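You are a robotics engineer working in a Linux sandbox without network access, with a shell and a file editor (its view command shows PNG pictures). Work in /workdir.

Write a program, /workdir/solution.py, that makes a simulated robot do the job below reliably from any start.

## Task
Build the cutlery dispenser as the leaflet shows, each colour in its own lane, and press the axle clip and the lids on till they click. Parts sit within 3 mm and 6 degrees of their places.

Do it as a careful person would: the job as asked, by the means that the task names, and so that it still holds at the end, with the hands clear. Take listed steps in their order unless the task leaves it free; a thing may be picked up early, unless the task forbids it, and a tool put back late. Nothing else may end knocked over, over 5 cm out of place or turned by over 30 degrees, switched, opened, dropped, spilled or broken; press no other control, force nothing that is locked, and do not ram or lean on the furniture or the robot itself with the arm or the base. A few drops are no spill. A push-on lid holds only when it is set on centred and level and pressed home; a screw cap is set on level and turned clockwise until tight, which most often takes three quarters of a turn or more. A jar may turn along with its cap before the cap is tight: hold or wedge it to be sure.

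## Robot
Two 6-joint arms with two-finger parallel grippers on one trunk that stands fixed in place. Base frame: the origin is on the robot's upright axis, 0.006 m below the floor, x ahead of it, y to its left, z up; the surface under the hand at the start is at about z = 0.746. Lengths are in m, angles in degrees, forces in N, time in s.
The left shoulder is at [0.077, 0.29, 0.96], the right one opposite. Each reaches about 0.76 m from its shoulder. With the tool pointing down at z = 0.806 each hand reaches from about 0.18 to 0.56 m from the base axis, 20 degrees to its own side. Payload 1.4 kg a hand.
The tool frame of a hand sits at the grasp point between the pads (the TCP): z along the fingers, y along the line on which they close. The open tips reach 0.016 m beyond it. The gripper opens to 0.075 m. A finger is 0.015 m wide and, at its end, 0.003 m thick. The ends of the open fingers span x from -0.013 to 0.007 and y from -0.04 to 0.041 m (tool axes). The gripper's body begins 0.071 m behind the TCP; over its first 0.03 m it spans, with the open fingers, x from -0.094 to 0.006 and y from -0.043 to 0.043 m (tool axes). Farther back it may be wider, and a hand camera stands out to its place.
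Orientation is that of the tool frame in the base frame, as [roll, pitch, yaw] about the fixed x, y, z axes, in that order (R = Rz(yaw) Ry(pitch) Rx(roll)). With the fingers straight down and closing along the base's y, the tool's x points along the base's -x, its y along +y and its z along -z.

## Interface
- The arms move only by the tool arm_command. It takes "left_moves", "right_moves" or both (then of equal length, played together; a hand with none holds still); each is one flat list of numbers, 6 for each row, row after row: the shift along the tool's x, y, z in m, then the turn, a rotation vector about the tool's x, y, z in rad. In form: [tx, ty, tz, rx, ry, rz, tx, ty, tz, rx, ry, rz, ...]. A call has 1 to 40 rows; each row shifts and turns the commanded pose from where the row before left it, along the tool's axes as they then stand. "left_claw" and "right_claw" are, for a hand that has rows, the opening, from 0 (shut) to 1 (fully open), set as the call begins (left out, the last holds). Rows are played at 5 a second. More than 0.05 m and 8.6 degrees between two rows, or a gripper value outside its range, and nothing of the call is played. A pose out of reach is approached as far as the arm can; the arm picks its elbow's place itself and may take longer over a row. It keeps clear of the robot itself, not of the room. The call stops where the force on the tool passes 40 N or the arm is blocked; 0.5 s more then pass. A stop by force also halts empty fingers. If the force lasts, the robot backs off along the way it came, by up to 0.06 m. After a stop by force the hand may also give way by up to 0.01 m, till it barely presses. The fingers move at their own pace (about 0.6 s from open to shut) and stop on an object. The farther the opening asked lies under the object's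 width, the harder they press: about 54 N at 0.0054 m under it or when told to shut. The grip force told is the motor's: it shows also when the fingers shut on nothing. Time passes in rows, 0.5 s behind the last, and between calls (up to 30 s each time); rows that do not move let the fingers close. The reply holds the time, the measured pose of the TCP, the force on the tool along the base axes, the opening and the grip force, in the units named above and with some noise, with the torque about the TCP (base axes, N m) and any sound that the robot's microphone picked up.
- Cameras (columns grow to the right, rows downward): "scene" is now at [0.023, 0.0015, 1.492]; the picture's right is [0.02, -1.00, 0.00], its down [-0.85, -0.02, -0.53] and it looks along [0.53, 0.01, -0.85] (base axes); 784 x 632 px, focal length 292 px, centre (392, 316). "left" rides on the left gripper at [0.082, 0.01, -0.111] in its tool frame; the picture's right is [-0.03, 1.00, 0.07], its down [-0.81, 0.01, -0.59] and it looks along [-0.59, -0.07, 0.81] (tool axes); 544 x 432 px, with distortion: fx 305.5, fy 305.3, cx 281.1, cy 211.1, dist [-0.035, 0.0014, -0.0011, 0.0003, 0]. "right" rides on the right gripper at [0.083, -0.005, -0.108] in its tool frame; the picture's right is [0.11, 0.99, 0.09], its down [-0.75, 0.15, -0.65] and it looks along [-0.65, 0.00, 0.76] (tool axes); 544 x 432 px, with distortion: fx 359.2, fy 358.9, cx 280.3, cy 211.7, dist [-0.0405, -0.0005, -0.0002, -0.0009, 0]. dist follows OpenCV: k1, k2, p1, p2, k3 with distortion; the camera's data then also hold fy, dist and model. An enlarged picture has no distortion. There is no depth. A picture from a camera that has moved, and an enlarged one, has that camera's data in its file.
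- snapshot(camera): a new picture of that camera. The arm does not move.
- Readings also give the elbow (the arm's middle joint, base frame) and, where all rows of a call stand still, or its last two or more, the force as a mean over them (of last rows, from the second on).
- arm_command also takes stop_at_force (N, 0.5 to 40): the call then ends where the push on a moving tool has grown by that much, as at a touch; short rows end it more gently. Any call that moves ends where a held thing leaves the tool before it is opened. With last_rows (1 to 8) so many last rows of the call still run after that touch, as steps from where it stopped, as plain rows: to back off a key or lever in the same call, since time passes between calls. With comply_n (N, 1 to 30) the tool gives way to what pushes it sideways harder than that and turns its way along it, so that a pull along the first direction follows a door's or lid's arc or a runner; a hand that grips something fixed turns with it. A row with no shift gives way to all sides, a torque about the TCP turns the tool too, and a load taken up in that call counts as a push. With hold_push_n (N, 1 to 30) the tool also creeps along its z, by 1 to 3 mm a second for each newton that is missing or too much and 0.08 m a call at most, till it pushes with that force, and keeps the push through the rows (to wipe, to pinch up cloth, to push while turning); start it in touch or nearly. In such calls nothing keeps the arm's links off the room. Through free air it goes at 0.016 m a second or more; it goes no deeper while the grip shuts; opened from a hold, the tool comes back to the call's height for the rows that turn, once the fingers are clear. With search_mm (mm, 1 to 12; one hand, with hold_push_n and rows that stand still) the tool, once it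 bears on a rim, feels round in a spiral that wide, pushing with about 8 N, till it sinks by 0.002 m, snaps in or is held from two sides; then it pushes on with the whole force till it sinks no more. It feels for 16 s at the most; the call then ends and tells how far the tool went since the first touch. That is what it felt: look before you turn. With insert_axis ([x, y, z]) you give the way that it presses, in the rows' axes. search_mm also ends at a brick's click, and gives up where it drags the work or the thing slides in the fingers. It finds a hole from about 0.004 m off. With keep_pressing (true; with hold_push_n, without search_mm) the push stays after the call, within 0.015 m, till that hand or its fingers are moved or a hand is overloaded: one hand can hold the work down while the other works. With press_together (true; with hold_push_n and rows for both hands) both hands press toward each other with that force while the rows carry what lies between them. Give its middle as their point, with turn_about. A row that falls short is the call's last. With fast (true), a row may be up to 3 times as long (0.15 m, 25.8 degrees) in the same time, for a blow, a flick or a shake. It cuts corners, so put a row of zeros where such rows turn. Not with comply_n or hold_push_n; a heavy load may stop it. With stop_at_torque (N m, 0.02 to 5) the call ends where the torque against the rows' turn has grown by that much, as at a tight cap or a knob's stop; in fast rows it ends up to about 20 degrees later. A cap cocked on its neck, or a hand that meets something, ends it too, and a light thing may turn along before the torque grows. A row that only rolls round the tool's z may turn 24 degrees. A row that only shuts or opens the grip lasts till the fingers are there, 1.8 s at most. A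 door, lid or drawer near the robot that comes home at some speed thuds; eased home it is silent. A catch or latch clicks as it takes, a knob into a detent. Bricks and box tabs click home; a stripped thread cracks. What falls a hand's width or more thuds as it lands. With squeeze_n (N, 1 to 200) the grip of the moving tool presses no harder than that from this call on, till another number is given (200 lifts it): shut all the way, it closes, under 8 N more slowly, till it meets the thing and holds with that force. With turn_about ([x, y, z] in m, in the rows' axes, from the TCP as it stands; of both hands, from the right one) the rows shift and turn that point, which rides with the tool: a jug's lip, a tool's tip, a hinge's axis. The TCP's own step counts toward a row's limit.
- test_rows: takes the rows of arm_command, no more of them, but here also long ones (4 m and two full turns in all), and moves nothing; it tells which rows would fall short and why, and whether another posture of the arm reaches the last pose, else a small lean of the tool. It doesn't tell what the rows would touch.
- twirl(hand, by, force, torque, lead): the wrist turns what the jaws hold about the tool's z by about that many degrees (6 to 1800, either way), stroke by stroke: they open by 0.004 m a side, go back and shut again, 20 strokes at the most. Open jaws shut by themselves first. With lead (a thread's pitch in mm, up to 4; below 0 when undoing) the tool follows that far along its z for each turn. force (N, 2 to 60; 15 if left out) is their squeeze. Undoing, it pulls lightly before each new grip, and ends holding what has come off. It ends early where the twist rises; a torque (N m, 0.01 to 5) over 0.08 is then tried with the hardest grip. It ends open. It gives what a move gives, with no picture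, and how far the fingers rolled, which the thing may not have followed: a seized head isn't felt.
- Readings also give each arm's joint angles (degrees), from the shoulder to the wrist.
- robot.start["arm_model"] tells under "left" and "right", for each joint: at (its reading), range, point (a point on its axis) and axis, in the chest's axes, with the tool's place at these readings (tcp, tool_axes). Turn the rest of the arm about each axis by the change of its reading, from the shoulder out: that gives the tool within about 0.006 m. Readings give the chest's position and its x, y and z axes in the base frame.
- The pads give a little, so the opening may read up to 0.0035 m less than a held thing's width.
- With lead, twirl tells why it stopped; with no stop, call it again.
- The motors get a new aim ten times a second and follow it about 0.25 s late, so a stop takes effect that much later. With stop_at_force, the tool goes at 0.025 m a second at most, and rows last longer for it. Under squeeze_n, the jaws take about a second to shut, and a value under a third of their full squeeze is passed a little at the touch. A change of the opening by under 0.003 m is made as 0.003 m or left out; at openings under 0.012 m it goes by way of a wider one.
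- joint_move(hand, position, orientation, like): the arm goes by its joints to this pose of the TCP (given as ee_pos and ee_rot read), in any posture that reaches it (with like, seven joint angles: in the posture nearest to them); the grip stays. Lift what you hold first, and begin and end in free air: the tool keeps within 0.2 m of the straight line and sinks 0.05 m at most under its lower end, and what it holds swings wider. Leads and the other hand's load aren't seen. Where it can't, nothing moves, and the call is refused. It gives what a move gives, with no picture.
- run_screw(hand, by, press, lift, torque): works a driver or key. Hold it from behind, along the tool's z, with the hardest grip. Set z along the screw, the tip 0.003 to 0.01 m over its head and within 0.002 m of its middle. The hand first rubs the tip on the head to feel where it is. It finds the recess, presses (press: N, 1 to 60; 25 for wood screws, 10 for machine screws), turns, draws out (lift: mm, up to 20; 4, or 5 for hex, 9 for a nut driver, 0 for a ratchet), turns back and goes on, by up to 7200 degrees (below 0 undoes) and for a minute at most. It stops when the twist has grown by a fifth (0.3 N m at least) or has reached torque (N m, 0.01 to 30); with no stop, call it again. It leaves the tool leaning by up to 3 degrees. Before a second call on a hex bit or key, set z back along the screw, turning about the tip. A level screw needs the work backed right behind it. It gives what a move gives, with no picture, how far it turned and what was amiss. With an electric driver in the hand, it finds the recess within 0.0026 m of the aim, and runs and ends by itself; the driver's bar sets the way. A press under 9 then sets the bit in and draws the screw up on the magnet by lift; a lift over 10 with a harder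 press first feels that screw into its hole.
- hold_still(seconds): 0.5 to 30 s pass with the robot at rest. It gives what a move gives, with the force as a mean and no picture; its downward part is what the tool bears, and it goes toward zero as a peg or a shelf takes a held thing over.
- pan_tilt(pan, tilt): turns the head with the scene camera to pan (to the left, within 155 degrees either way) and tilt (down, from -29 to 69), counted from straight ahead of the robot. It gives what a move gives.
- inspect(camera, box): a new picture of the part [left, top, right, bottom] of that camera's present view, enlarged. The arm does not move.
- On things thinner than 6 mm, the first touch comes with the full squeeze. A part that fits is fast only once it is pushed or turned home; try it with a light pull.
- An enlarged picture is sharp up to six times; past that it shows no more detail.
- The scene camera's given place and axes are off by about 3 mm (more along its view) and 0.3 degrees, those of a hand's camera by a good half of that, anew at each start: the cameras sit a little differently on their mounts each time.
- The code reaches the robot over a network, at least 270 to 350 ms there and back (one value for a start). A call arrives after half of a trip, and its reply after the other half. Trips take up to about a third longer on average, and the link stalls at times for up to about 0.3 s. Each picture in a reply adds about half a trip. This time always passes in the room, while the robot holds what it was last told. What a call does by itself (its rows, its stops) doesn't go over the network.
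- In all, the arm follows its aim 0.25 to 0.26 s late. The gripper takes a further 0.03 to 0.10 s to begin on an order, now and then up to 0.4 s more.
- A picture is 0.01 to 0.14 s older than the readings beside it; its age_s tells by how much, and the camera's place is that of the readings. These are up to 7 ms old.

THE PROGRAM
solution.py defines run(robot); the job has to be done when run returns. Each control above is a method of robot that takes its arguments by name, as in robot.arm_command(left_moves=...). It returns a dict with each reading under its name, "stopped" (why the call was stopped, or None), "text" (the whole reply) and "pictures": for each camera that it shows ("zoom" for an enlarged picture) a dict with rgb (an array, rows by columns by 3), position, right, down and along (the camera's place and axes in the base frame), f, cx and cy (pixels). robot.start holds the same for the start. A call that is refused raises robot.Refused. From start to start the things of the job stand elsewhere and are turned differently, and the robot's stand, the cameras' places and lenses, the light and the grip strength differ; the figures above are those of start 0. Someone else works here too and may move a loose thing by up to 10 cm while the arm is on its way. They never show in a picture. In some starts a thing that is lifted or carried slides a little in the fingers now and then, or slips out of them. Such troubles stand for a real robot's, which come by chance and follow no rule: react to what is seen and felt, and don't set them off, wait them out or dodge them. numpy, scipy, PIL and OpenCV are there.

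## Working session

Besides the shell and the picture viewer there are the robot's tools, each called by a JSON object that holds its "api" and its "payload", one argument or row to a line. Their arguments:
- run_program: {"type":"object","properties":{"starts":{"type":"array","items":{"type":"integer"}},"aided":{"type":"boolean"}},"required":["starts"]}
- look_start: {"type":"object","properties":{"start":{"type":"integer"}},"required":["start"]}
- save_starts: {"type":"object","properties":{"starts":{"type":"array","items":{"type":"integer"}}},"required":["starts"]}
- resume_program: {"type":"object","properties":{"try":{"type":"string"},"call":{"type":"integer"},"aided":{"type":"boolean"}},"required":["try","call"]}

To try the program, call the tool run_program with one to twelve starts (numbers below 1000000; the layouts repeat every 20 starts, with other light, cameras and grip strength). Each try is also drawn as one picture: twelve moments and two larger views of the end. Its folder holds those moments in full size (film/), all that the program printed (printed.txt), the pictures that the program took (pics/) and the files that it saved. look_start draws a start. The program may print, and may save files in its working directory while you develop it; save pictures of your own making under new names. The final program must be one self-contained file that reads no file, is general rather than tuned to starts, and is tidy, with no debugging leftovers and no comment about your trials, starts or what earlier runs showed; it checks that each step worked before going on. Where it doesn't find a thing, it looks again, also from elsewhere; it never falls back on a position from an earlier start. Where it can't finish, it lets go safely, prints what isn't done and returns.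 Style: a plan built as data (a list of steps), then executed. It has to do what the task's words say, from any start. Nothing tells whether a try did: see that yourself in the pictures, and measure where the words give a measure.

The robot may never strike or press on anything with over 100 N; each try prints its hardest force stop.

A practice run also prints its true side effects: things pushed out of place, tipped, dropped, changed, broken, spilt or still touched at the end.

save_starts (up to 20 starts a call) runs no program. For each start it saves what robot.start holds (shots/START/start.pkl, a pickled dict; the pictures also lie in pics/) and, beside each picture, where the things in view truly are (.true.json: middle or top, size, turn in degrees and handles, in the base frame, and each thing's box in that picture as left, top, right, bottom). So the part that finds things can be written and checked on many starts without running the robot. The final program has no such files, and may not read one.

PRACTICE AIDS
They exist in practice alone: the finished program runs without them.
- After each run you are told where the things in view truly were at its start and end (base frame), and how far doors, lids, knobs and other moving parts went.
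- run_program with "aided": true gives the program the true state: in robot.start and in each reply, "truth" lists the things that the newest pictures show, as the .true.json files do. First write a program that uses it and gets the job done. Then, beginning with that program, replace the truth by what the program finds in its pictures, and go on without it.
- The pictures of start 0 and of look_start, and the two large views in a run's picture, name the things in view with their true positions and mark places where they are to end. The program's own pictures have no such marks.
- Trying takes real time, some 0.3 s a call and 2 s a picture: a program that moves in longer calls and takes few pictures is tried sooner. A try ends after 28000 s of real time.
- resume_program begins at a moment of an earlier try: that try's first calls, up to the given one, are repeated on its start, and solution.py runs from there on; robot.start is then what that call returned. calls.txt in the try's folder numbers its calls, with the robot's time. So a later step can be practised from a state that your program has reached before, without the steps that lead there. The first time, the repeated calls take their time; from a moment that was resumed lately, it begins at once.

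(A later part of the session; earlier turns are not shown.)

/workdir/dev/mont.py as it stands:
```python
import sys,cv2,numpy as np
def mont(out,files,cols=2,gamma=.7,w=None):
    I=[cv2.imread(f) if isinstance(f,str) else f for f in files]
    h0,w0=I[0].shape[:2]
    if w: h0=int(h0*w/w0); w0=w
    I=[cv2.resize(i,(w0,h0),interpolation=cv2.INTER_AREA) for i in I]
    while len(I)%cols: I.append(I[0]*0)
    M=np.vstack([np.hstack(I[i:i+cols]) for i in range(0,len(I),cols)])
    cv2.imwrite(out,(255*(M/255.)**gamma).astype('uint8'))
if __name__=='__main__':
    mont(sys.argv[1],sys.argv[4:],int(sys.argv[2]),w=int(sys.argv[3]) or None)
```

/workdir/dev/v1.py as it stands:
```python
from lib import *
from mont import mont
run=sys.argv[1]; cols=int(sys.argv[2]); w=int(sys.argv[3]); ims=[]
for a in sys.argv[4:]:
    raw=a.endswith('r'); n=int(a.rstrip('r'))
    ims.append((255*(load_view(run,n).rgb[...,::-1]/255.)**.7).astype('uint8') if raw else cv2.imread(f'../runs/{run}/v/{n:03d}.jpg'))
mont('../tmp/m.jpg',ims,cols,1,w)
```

```bash
cd /workdir && grep -E "CHECKP|SEATED|SETB" runs/018_start2[27]/log.txt | cut -c10-170; ./lg 018_start22 140 320 'guide|fit #|line_up' | head -120
```

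```text
start22/log.txt:  75  CHECKPOINT put_in_tray call 36
start22/log.txt: 120    SEATED tray True [-0.   0.  -0.3 -0.3  0.4 -0.1] true [ 0.2  0.2  1.3 -0.  -0.   0. ]
start22/log.txt: 120  CHECKPOINT put_in_green lever call 60
start22/log.txt: 172    SEATED green lever True [-0.1 -0.3 -0.   0.1 -0.3 -0. ] true [ 0.3  0.3  1.5 -0.   0.  -0. ]
start22/log.txt: 172  CHECKPOINT put_in_orange lever call 88
start22/log.txt: 318  SETBACK the orange lever does not go in
start22/log.txt: 318  CHECKPOINT end call 188
start27/log.txt:  76  CHECKPOINT put_in_tray call 36
start27/log.txt: 126    SEATED tray True [ 0.4  0.3 -0.6 -0.4  0.5  0. ] true [ 0.7  0.7  0.8 -0.   0.   0. ]
start27/log.txt: 126  CHECKPOINT put_in_green lever call 61
start27/log.txt: 176    SEATED green lever True [-1.1  0.6  0.3  0.6 -0.1  0.1] true [-0.5 -0.1  0.2  0.   0.  -0. ]
start27/log.txt: 176  CHECKPOINT put_in_orange lever call 88
start27/log.txt: 240    SEATED orange lever True [-0.8 -0.9  0.4 -0.6 -0.  -0.4] true [-0.4 -0.2  0.1 -0.  -0.   0. ]
start27/log.txt: 240  CHECKPOINT put_in_blue lever call 128
start27/log.txt: 522  SETBACK the blue lever does not go in
start27/log.txt: 522  CHECKPOINT end call 307
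 140 mv l 2 F [0 0 1] 
 142 mv l 2 F [2 0 -2] 
 142 settled 1.08
 142 close_on left green lever grip([-37 0 -3] z[0.26 0 -0.97] c0.1)
 144 fingers (0, 200) 0.0408 54.7
 144 lift left green lever
 146 mv l 5 T0 F [-1 -1 -2] [-62.3 325.3 -15.5 -0.2 -1 -18.8]
 146 insert left green lever
 154 mv l 31 F [-6 3 0] [-4 3.3 39.4 3.6 0.5 0.2]
 154 watch [-4.6 2.8 39 3.5 0.6 0] sd [0.7 0.4 0.7 0.4 0.3 0.4]
 158 mv l 3 F [-2 1 1] [-3.8 0.7 26.4 3.5 0.1 -0.2]
 158 watch [-2.5 2.2 25.5 3.6 0.8 0] sd [2.2 0.7 3.7 0.8 1.3 0.8]
 161 mv l 3 T0 F [5 -3 1] [-1.2 2.7 22.2 3.5 -0.3 0.2]
 163 mv l 3 T0 F [-4 5 0] [-2.1 -1.7 16.6 4.1 0.4 0.5]
 164 mv l 2 T0 F [3 -2 0] [-1.6 -1.3 15.4 4 0.3 0.2]
 164 slide_in left green lever 0.0000
 166 mv l 3 T0 F [4 -5 -1] [-0.5 -1.3 7.1 0.3 0.1 -0.1]
 168 mv l 3 T0 F [-1 0 2] [-0.6 -0.7 -0.3 0.1 0.3 -0.1]
 168 let_go left stand
 169 fingers (np.float64(0.05343568566920237),) 0.0537 0.0
 169 check left green lever
 172 mv l 5 F [0 -1 -2] 
 172 SEATED green lever True [-0.1 -0.3 0 0.1 -0.3 0] true [0.3 0.3 1.5 0 0 0]
 172 CHECKPOINT put_in_orange lever call 88
 172 put_in orange lever
 172 fetch orange lever
 172 grasp orange lever Hold(cost=np.float64(2.5657757185399532), side='left', grip=Grip(corner=array([[-0.87, 0 , 0.5 , -36],
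 172 park right
 177 mv l 11 F [0 -1 2] 
 180 mv l 2 F [0 -1 1] 
 182 mv l 4 F [-1 0 2] 
 184 mv l 2 F [-2 0 2] 
 184 settled 0.80
 184 close_on left orange lever grip([-36 0 -3] z[0.5 0 -0.87] c0.2)
 186 fingers (0, 200) 0.041 54.9
 186 lift left orange lever
 188 mv l 5 T0 F [1 -1 -4] [-69.3 215.8 -16 0.1 -1.4 -3.3]
 188 insert left orange lever
 197 mv l 28 F [0 1 2] [0.4 4.2 42.4 3.4 0.2 0.3]
 197 watch [0.2 6.1 31.6 3.6 14 0.8] sd [1.3 0.9 2.1 0.7 2.6 1]
 201 mv l 8 F [2 -4 -1] [-2.9 2.3 24.6 3.7 0.4 0.1]
 201 watch [2.2 3 21.8 3.8 0.9 0.2] sd [2 1.1 0.6 0.6 0.6 1.2]
 204 mv l 2 F [3 -4 -1] [-1.8 3.4 29.3 3 1.4 0.2]
 206 mv l 2 F [3 -2 0] [-2 1.7 28.8 3 1.6 -0.2]
 206 settled 0.57
 206 watch [-1 1.5 28.9 2.9 1.5 -0.2] sd [1.5 1.1 0.5 0.5 0.5 1.2]
 209 mv l 2 F [3 -4 -1] [-1.4 2.1 28.3 2.9 1.6 -0.1]
 210 mv l 2 F [4 -3 -1] [-1.9 1.8 28.3 2.9 1.6 -0.2]
 210 settled 0.52
 210 watch [-2.1 1.7 27.7 3 1.8 -0.3] sd [1.3 1.1 0.5 0.4 0.4 1.2]
 214 mv l 3 T0 F [1 0 2] [-2.5 2.2 18.4 3.2 -0.1 -0.1]
 215 mv l 3 T0 F [-3 4 -1] [-2.8 -2.6 15.8 4.1 0.2 0]
 217 mv l 1 T0 F [0 -1 1] [-2.9 -3.2 11.9 3.5 0.2 -0.2]
 217 slide_in left orange lever 0.0000
 219 mv l 3 T0 F [1 -5 1] [-0.3 -5.3 11.4 -0.6 -0.7 -0.3]
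 220 mv l 2 T0 F [-2 0 5] [-0.7 -5.2 9.7 -0.6 -0.6 -0.4]
 222 mv l 3 T0 F [-1 -2 6] [1.5 -7.7 9.9 -1.4 -1.3 -0.3]
 224 mv l 3 T0 F [-2 2 2] [1.4 -6.9 10.3 -1.3 -0.8 -0.3]
 226 mv l 2 T1 F [0 -2 4] [1.3 -6.3 10.2 -1.2 -0.8 -0.3]
 227 mv l 2 T2 F [0 -1 6] [1 -5.7 9.9 -1.3 -0.8 0]
 229 mv l 2 T2 F [-2 3 4] [1.3 -6.4 10.1 -1.4 -0.8 0]
 230 mv l 2 T2 F [-3 -2 6] [1.5 -4.5 9.9 -1 -0.8 0.1]
 230 watch [1.2 -5.6 11.1 -1.3 -0.9 0.1] sd [1.2 1.1 0.5 0.4 0.4 1.2]
 234 mv l 7 T0 F [-1 0 -2] [-2.7 2.8 32.3 0.5 0.6 0]
 234 watch [-3 4.2 30.2 0.8 0.7 0] sd [1.1 1.1 0.5 0.4 0.4 1.2]
 237 mv l 2 F [-2 5 0] [-3.4 6.4 25.1 3.9 0.5 0.2]
 237 watch [-2.9 6.7 25.7 4 0.4 0.2] sd [1 1.1 0.5 0.3 0.4 1.1]
 240 mv l 2 F [0 0 -3] [-2.2 0 28.1 2.5 0.5 -0.3]
 242 mv l 2 F [1 1 -3] [-2.2 2.6 28.8 3 0.4 -0.1]
 242 settled 0.68
 242 watch [-2.5 2.9 28 3.2 0.5 -0.3] sd [1 1.1 0.4 0.3 0.4 1.1]
 245 mv l 3 T0 F [0 1 1] [-3 3.5 17.3 3.4 0.1 -0.3]
 247 mv l 3 T0 F [-3 5 0] [-2.8 -5.7 16.7 3.4 0.2 -0.4]
 249 mv l 2 T0 F [-1 1 1] [-3.6 -1.4 10.8 3.7 0.2 -0.2]
 249 slide_in left orange lever 0.0000
 251 mv l 3 T0 F [2 -4 1] [0.1 -4.2 10.9 -1 -1.2 0]
 252 mv l 2 T0 F [-3 4 2] [-0.2 -4.1 10.1 -0.6 -0.5 -0.1]
 254 mv l 2 T1 F [-1 -1 5] [-0.4 -3.5 9.6 -0.5 -0.5 -0.1]
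 256 mv l 2 T2 F [-1 -2 6] [-0.8 -3.5 9.2 -0.5 -0.4 -0.3]
 257 mv l 2 T2 F [-1 1 6] [-0.8 -4.5 9 -0.7 -0.3 -0.3]
 259 mv l 2 T2 F [-3 -3 7] [0 -3.1 9.1 -0.5 -0.5 -0.2]
 259 watch [0 -4.3 10.8 -0.7 -0.6 -0.2] sd [1 1 0.4 0.3 0.4 1.1]
 263 mv l 7 T0 F [0 0 -2] [0.4 1 34.5 0.2 0 0.1]
 263 watch [0.1 2.3 33 0.5 0.1 0.1] sd [0.9 1 0.4 0.3 0.4 1.1]
 266 mv l 2 F [-2 4 -1] [-0.8 4.6 26.9 3.6 0.3 0.3]
 266 watch [-0.2 4.8 27.7 3.6 0.2 0.3] sd [0.9 1 0.4 0.3 0.4 1.1]
 269 mv l 2 F [2 1 -2] [-1.6 2.6 27.7 3.2 0.6 -0.1]
 271 mv l 2 F [0 1 -2] [-1.9 2 27.9 3.1 0.5 -0.2]
 271 settled 0.57
 271 watch [-2.8 2 26.7 3.2 0.8 -0.3] sd [0.9 1 0.4 0.3 0.4 1.1]
 274 mv l 3 T0 F [0 1 1] [-3 2.9 17.4 3.4 -0.1 -0.1]
 276 mv l 3 T0 F [-2 4 -1] [-1.8 -5.6 17.7 3.5 -0.1 -0.1]
 277 mv l 2 T0 F [-1 0 1] [-3.5 -2.6 10.7 3.7 0.2 -0.3]
 277 slide_in left orange lever 0.0000
 279 mv l 3 T0 F [1 -3 1] [-0.7 -6 10.5 -1 -0.5 -0.5]
 281 mv l 2 T0 F [-4 4 2] [-0.5 -5.4 9.7 -1.1 -0.5 -0.4]
 282 mv l 2 T1 F [-3 2 2] [0.1 -4.7 10 -0.9 -0.6 -0.3]
 284 mv l 2 T2 F [-2 2 3] [-0.4 -3.6 9.3 -0.6 -0.3 -0.2]
 286 mv l 2 T2 F [-2 0 6] [1.8 -7.3 10.1 -1.6 -1.1 -0.4]
 287 mv l 2 T2 F [-4 1 3] [2.2 -4 10 -0.8 -1 -0.1]
 287 watch [1.6 -5 11.1 -0.9 -1 -0.2] sd [0.9 1 0.4 0.3 0.4 1.1]
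 291 mv l 7 T0 F [0 0 -2] [-0.4 0 34.9 -0.1 0.2 -0.1]
 291 watch [-0.8 1 33.6 0.2 0.3 -0.1] sd [0.9 1 0.4 0.3 0.4 1]
 294 mv l 2 F [-2 4 0] [-1.2 4 27.7 3.5 0 0.2]
 294 watch [-0.3 4.3 28.6 3.5 -0.1 0.3] sd [0.9 1 0.4 0.3 0.4 1]
 297 mv l 2 F [-2 3 0] [-2.3 1.5 26.6 3 0.6 -0.3]
 297 settled 0.67
 297 watch [-2.6 1.8 26.5 3.1 0.8 -0.3] sd [0.8 1 0.4 0.3 0.4 1]
 300 mv l 3 T0 F [0 -1 1] [-2.8 3 16.3 3.5 0.3 -0.1]
 302 mv l 3 T0 F [-2 5 1] [-1.1 -5.5 18 3.4 0 0.2]
 304 mv l 2 T0 F [0 0 2] [-1.7 -2.9 11.6 3.5 -0.1 0]
 304 slide_in left orange lever 0.0000
 306 mv l 3 T0 F [0 -3 2] [-0.5 -4.8 11.1 -0.5 -1.1 -0.3]
 307 mv l 2 T0 F [-3 3 2] [0.3 -4.8 10.4 -0.6 -0.3 -0.3]
 309 mv l 2 T1 F [-2 -2 5] [2.6 -5.1 10.8 -1 -1.1 -0.1]
 311 mv l 2 T2 F [-1 -1 5] [1.8 -4.9 10.1 -0.9 -0.9 -0.1]
 312 mv l 2 T2 F [-1 2 5] [1.8 -6 10.1 -1.2 -0.8 -0.1]
 314 mv l 2 T2 F [-1 -1 5] [2.1 -4.6 9.9 -0.9 -0.9 0]
 314 watch [2.1 -5.6 11 -1.1 -1 0] sd [0.9 1 0.4 0.3 0.4 1]
 318 mv l 7 T0 F [0 -1 -2] [1.4 0.1 36 0 -0.2 0.2]
```

```bash
cd /workdir && ./lg 018_start22 197 234 'guide|mv|line_up|settled' | grep -v 'stand'; ./lg 018_start27 262 330 'guide|fit #|line_up|settled' | cut -c1-90| head -50
```

```text
 197 fit #50 l orange le 0.68/70 d1.0 a1.4
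 197 fit #50 l orange le 0.81/63 d12.1 a13.7
 197 fit #51 s orange le 0.66/16 d2.0 a0.1
 197 fit #51 s orange le 0.61/16 d1.8 a0.8
 197 watch [0.2 6.1 31.6 3.6 14 0.8] sd [1.3 0.9 2.1 0.7 2.6 1]
 201 fit #52 l orange le 0.62/64 d1.8 a0.2
 201 fit #52 l orange le 0.77/76 d5.6 a0.3
 201 watch [2.2 3 21.8 3.8 0.9 0.2] sd [2 1.1 0.6 0.6 0.6 1.2]
 206 fit #54 l orange le 0.77/76 d1.3 a0.2
 206 fit #54 l orange le 0.56/76 d2.2 a1.0
 206 watch [-1 1.5 28.9 2.9 1.5 -0.2] sd [1.5 1.1 0.5 0.5 0.5 1.2]
 210 fit #56 l orange le 0.69/76 d0.3 a0.2
 210 fit #56 l orange le 0.65/76 d0.5 a0.3
 210 watch [-2.1 1.7 27.7 3 1.8 -0.3] sd [1.3 1.1 0.5 0.4 0.4 1.2]
 217 slide_in left orange lever 0.0000
 230 fit #58 l orange le 0.73/74 d0.1 a0.1
 230 fit #58 l orange le 0.73/74 d0.3 a0.2
 230 watch [1.2 -5.6 11.1 -1.3 -0.9 0.1] sd [1.2 1.1 0.5 0.4 0.4 1.2]
 234 fit #60 l orange le 0.84/76 d0.4 a0.1
 234 fit #60 l orange le 0.82/76 d1.4 a0.2
 234 watch [-3 4.2 30.2 0.8 0.7 0] sd [1.1 1.1 0.5 0.4 0.4 1.2]
 269 mv l 31 F [-3 4 0] [-2.6 4.5 36.7 3.6 0.5 0.3]
 269 watch [-1.8 4 34.8 3.7 3.3 0.6] sd [1.9 0.6 0.7 0.6 0.6 0.9]
 272 mv l 3 F [3 -3 1] [1.7 1.3 32.3 2.8 -1 0.5]
 272 watch [1.2 1.4 31 2.9 -1.3 0.5] sd [1.4 0.5 0.5 0.5 0.5 0.8]
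 276 mv l 2 F [3 -2 0] [0.7 1.4 30.5 3.2 -1.2 0.2]
 277 mv l 2 F [3 -3 0] [0.2 1.1 30.4 3.1 -1 0.1]
 279 mv l 2 F [0 1 3] [-0.4 0.9 28.4 3.2 -0.9 0]
 281 mv l 2 F [1 0 2] [-0.5 0.9 28.3 3.2 -0.9 0]
 282 mv l 2 F [0 -1 3] [-0.6 0.5 28.2 3.2 -0.8 0]
 284 mv l 2 F [0 0 3] [-0.6 0.6 28.1 3.1 -0.8 0]
 284 watch [0.6 1.3 30.4 3.2 -1.3 0.3] sd [1.2 0.5 0.4 0.4 0.5 0.7]
 287 mv l 2 F [0 0 3] [0.6 1.1 30.2 3.2 -1.3 0.2]
 289 mv l 2 F [0 0 3] [0.6 1.1 30.1 3.1 -1.3 0.2]
 291 mv l 2 F [-1 0 4] [0.3 0.9 29.9 3.1 -1.2 0.1]
 292 mv l 2 F [0 1 4] [0.2 0.5 29.8 3 -1.2 0.1]
 294 mv l 2 F [0 -1 4] [0.3 0.5 29.8 3.1 -1.1 0.1]
 296 mv l 2 F [0 0 4] [0.2 0.5 29.7 3.1 -1.1 0.1]
 296 watch [0.4 1.2 30.4 3.1 -1.3 0.2] sd [1.1 0.4 0.4 0.4 0.4 0.6]
 299 mv l 2 F [0 1 4] [0.4 1.1 30 3.1 -1.3 0.2]
 300 mv l 2 F [-1 1 4] [0.2 1.1 29.9 3.2 -1.2 0.1]
 302 mv l 2 F [0 0 4] [-0.1 1.2 29.9 3.2 -1.1 0.1]
 304 mv l 2 F [-1 1 5] [0 1.2 30 3.2 -1.1 0.1]
 306 mv l 2 F [0 1 3] [-0.5 1.3 29.8 3.3 -0.9 0.1]
 307 mv l 2 F [1 0 5] [-0.7 1 29.7 3.3 -0.8 0]
 309 mv l 4 T0 F [-1 1 6] [-0.6 0.9 28.9 3.2 -0.8 0]
 311 mv l 4 T0 F [-3 5 6] [-0.7 0.3 28.6 4.9 -1 1]
 314 mv l 5 T0 F [0 1 4] [-1.7 -1.2 15.3 3.9 0.1 0.6]
 314 slide_in left blue lever 0.0000
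 316 mv l 3 T0 F [3 -4 2] [-0.5 1.5 16.1 -0.5 0.4 0.7]
 317 mv l 2 T0 F [-2 1 5] [-1.2 1.7 13.7 -0.3 0.4 0.7]
 319 mv l 2 T0 F [-2 2 6] [-1.3 0.9 13.5 -0.4 0.4 0.6]
 320 mv l 2 T0 F [-2 2 5] [-1.4 0.6 13.5 -0.4 0.4 0.6]
 322 mv l 2 T1 F [-3 1 6] [-0.7 2.3 13.2 -0.1 0.2 0.9]
 324 mv l 2 T2 F [-3 1 9] [-1.4 0.6 12.4 -0.3 0.3 0.6]
 326 mv l 2 T2 F [-2 4 7] [-1.6 -0.3 12.9 -0.4 0.2 0.5]
 327 mv l 2 T2 F [-4 0 7] [-1.3 1.5 11.9 -0.3 0.3 0.7]
 327 watch [-0.8 1.2 14.3 -0.4 0 0.9] sd [1 0.4 0.4 0.3 0.4 0.6]
```

```bash
cd /workdir && python3 dev/v1.py 018_start22 2 760 50 54 58 59r 2>&1 | tail -2; ./lg 018_start27 296 330 | grep 'fit #' | cut -c1-100
```

```text
          ^^^^^^^^^^
AttributeError: 'NoneType' object has no attribute 'shape'
 296 fit #70 l stand 0.81/508 d1.1 a0.1, green lev 0.74/67, orange le 0.84/123
 296 fit #70 l blue leve 0.75/67 d0.0 a0.1
 296 fit #70 l blue leve 0.76/76 d5.6 a1.0
 296 fit #71 s stand 0.87/186 d0.4 a0.0
 327 fit #72 l stand 0.82/458 d2.1 a0.3, green lev 0.65/58, orange le 0.81/118, tray 0.87/71
 327 fit #72 l blue leve 0.80/66 d0.1 a0.0
 327 fit #72 l blue leve 0.77/66 d0.3 a0.3
 327 fit #73 s stand 0.88/147 d0.1 a0.0
```

View /workdir/tmp/m.jpg

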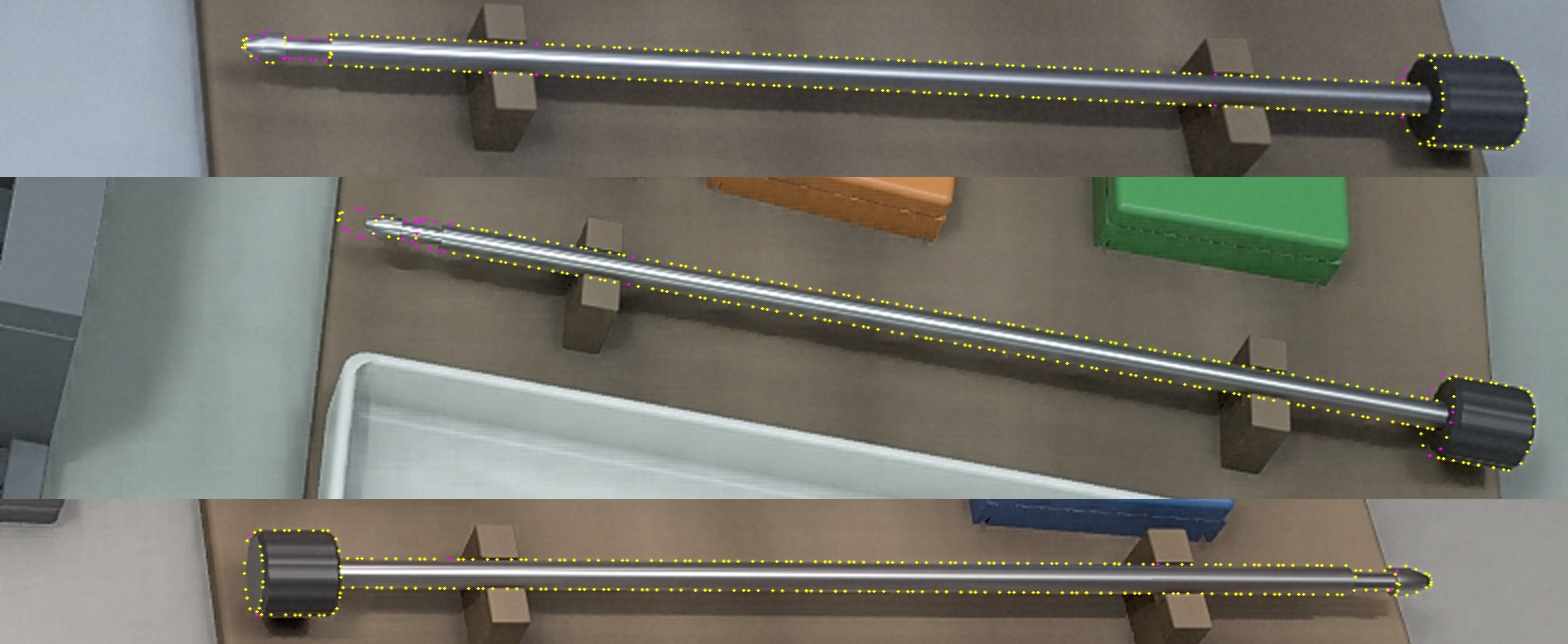

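```bash
cd /workdir && cat dev/v1.py; cd dev; python3 v1.py 018_start22 2 760 50 54 58 59r 2>&1 | tail -2
```

```text
from lib import *
from mont import mont
run=sys.argv[1]; cols=int(sys.argv[2]); w=int(sys.argv[3]); ims=[]
for a in sys.argv[4:]:
    raw=a.endswith('r'); n=int(a.rstrip('r'))
    ims.append((255*(load_view(run,n).rgb[...,::-1]/255.)**.7).astype('uint8') if raw else cv2.imread(f'../runs/{run}/v/{n:03d}.jpg'))
mont('../tmp/m.jpg',ims,cols,1,w)
```

View /workdir/tmp/m.jpg

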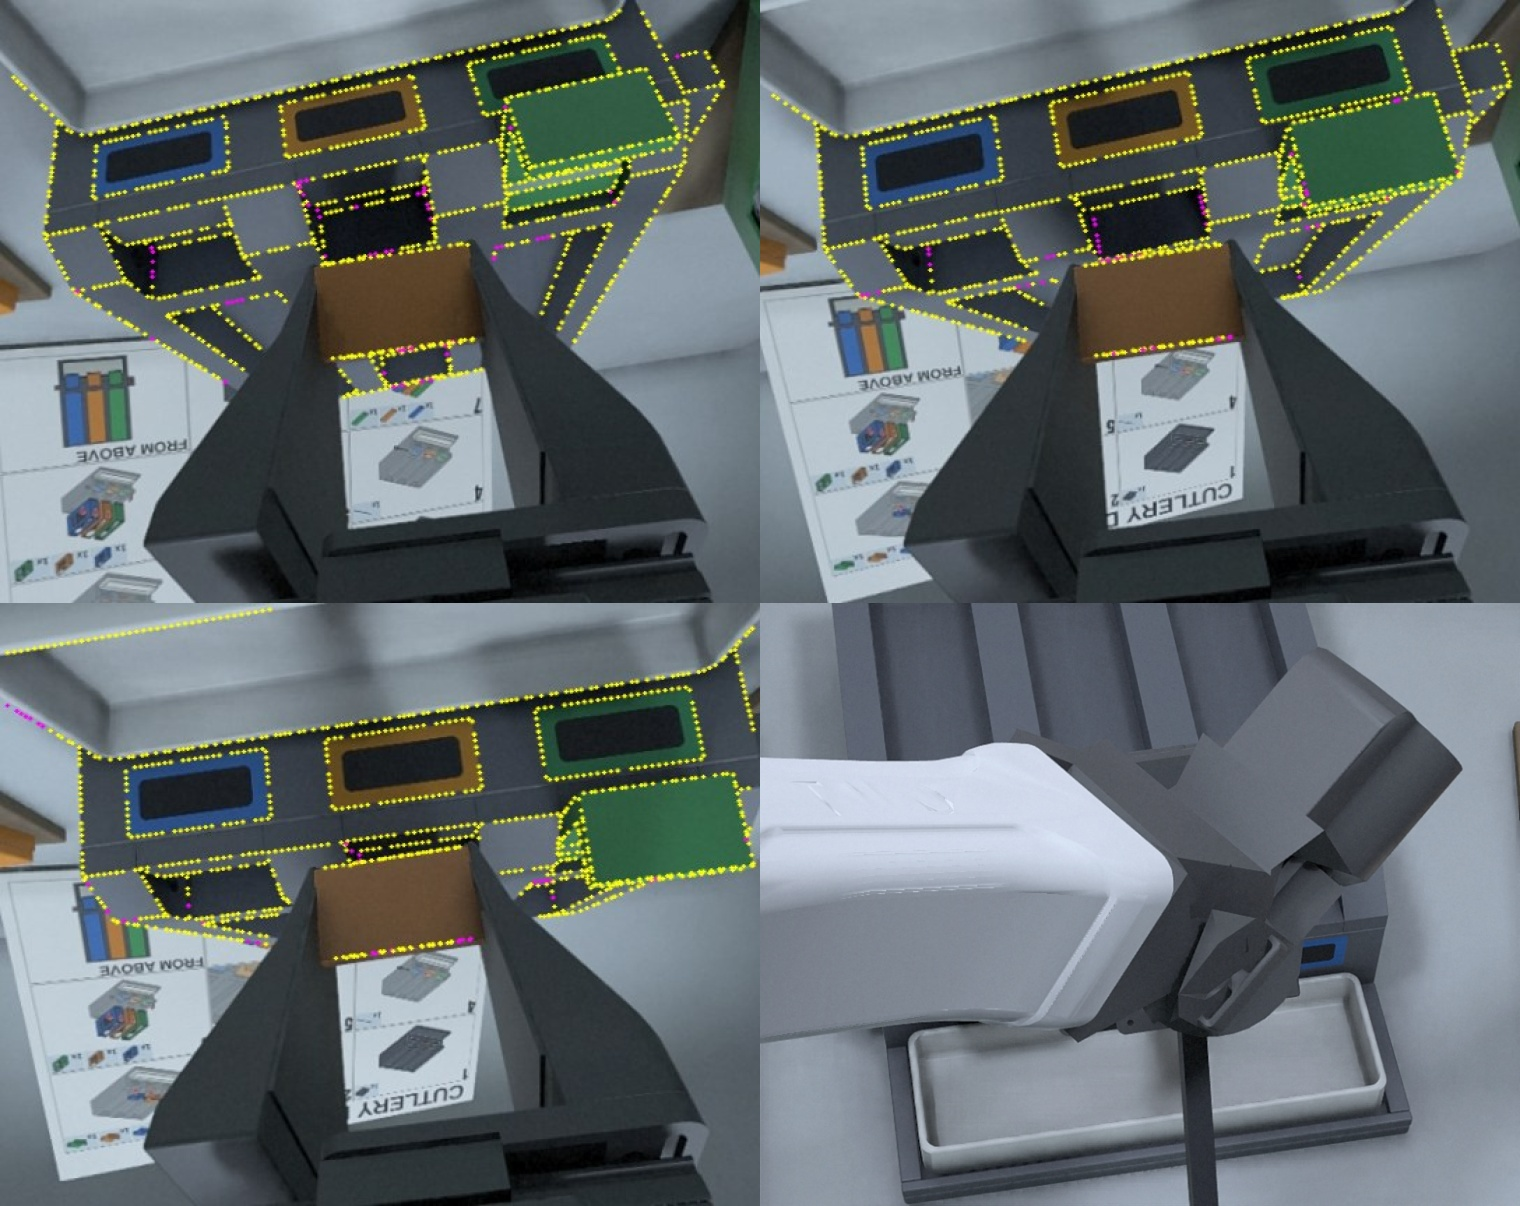

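```bash
cd /workdir && printf '#!/bin/sh\ncd /workdir/dev; python3 v1.py "$@"\n' > vw && chmod +x vw
```

```text
(no output)
```

```bash
cd /workdir && ./lg 018_start27 240 270 'guide|line_up|settled' | cut -c1-130; ./vw 018_start27 2 700 70r 71r 72r 73r
```

```text
 240 mv l 5 F [1 -2 -2] 
 240 fit #58 l stand 0.83/635 d1.7 a0.2
 240 fit #58 l orange le 0.82/124 d2.7 a0.9
 240 fit #59 s stand 0.84/813 d0.0 a0.0
 240 fit #59 s orange le 0.80/61 d0.3 a0.2
 240 SEATED orange lever True [-0.8 -0.9 0.4 -0.6 0 -0.4] true [-0.4 -0.2 0.1 0 0 0]
 240 CHECKPOINT put_in_blue lever call 128
 240 put_in blue lever
 240 fetch blue lever
 240 grasp blue lever Hold(cost=0.1875, side='left', grip=Grip(corner=array([[-0.82, 0 , 0.57, -35.67],
 240 park right
 248 mv l 19 F [3 -1 0] 
 248 fit #60 l green mag 0.86/119 d5.4 a0.5, orange ma 0.85/136, blue maga 0.59/97
 248 fit #60 l blue leve 0.88/114 d3.8 a0.7
 250 mv l 2 F [0 -2 2] 
 250 fit #61 l green mag 0.85/69 d1.2 a0.1, orange ma 0.85/101, blue maga 0.66/57
 250 fit #61 l blue leve 0.87/115 d0.2 a0.1
 253 mv l 4 F [0 -1 2] 
 253 fit #62 l blue leve 0.87/86 d0.8 a0.1
 255 mv l 2 F [-1 1 2] 
 257 mv l 2 F [0 -1 1] 
 257 close_on left blue lever grip([-36 0 -3] z[0.57 0 -0.82] c0.4)
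 258 fingers (0, 200) 0.0367 55.0
 258 lift left blue lever
 260 mv l 5 T0 F [1 0 -1] [-191.8 420.3 -12.1 0.1 -0.3 30.1]
 260 fit #63 l blue leve 0.71/66 d3.3 a2.4
 260 fit #63 l blue leve 0.77/82 d12.3 a13.9
 260 insert left blue lever
 269 mv l 31 F [-3 4 0] [-2.6 4.5 36.7 3.6 0.5 0.3]
 269 fit #64 l stand 0.80/525 d1.3 a0.2, green lev 0.85/78, orange le 0.87/119
 269 fit #64 l blue leve 0.72/82 d0.7 a0.4
 269 fit #64 l blue leve 0.77/84 d1.8 a3.0
 269 fit #65 s stand 0.88/138 d0.1 a0.0, tray 0.79/22
 269 watch [-1.8 4 34.8 3.7 3.3 0.6] sd [1.9 0.6 0.7 0.6 0.6 0.9]
```

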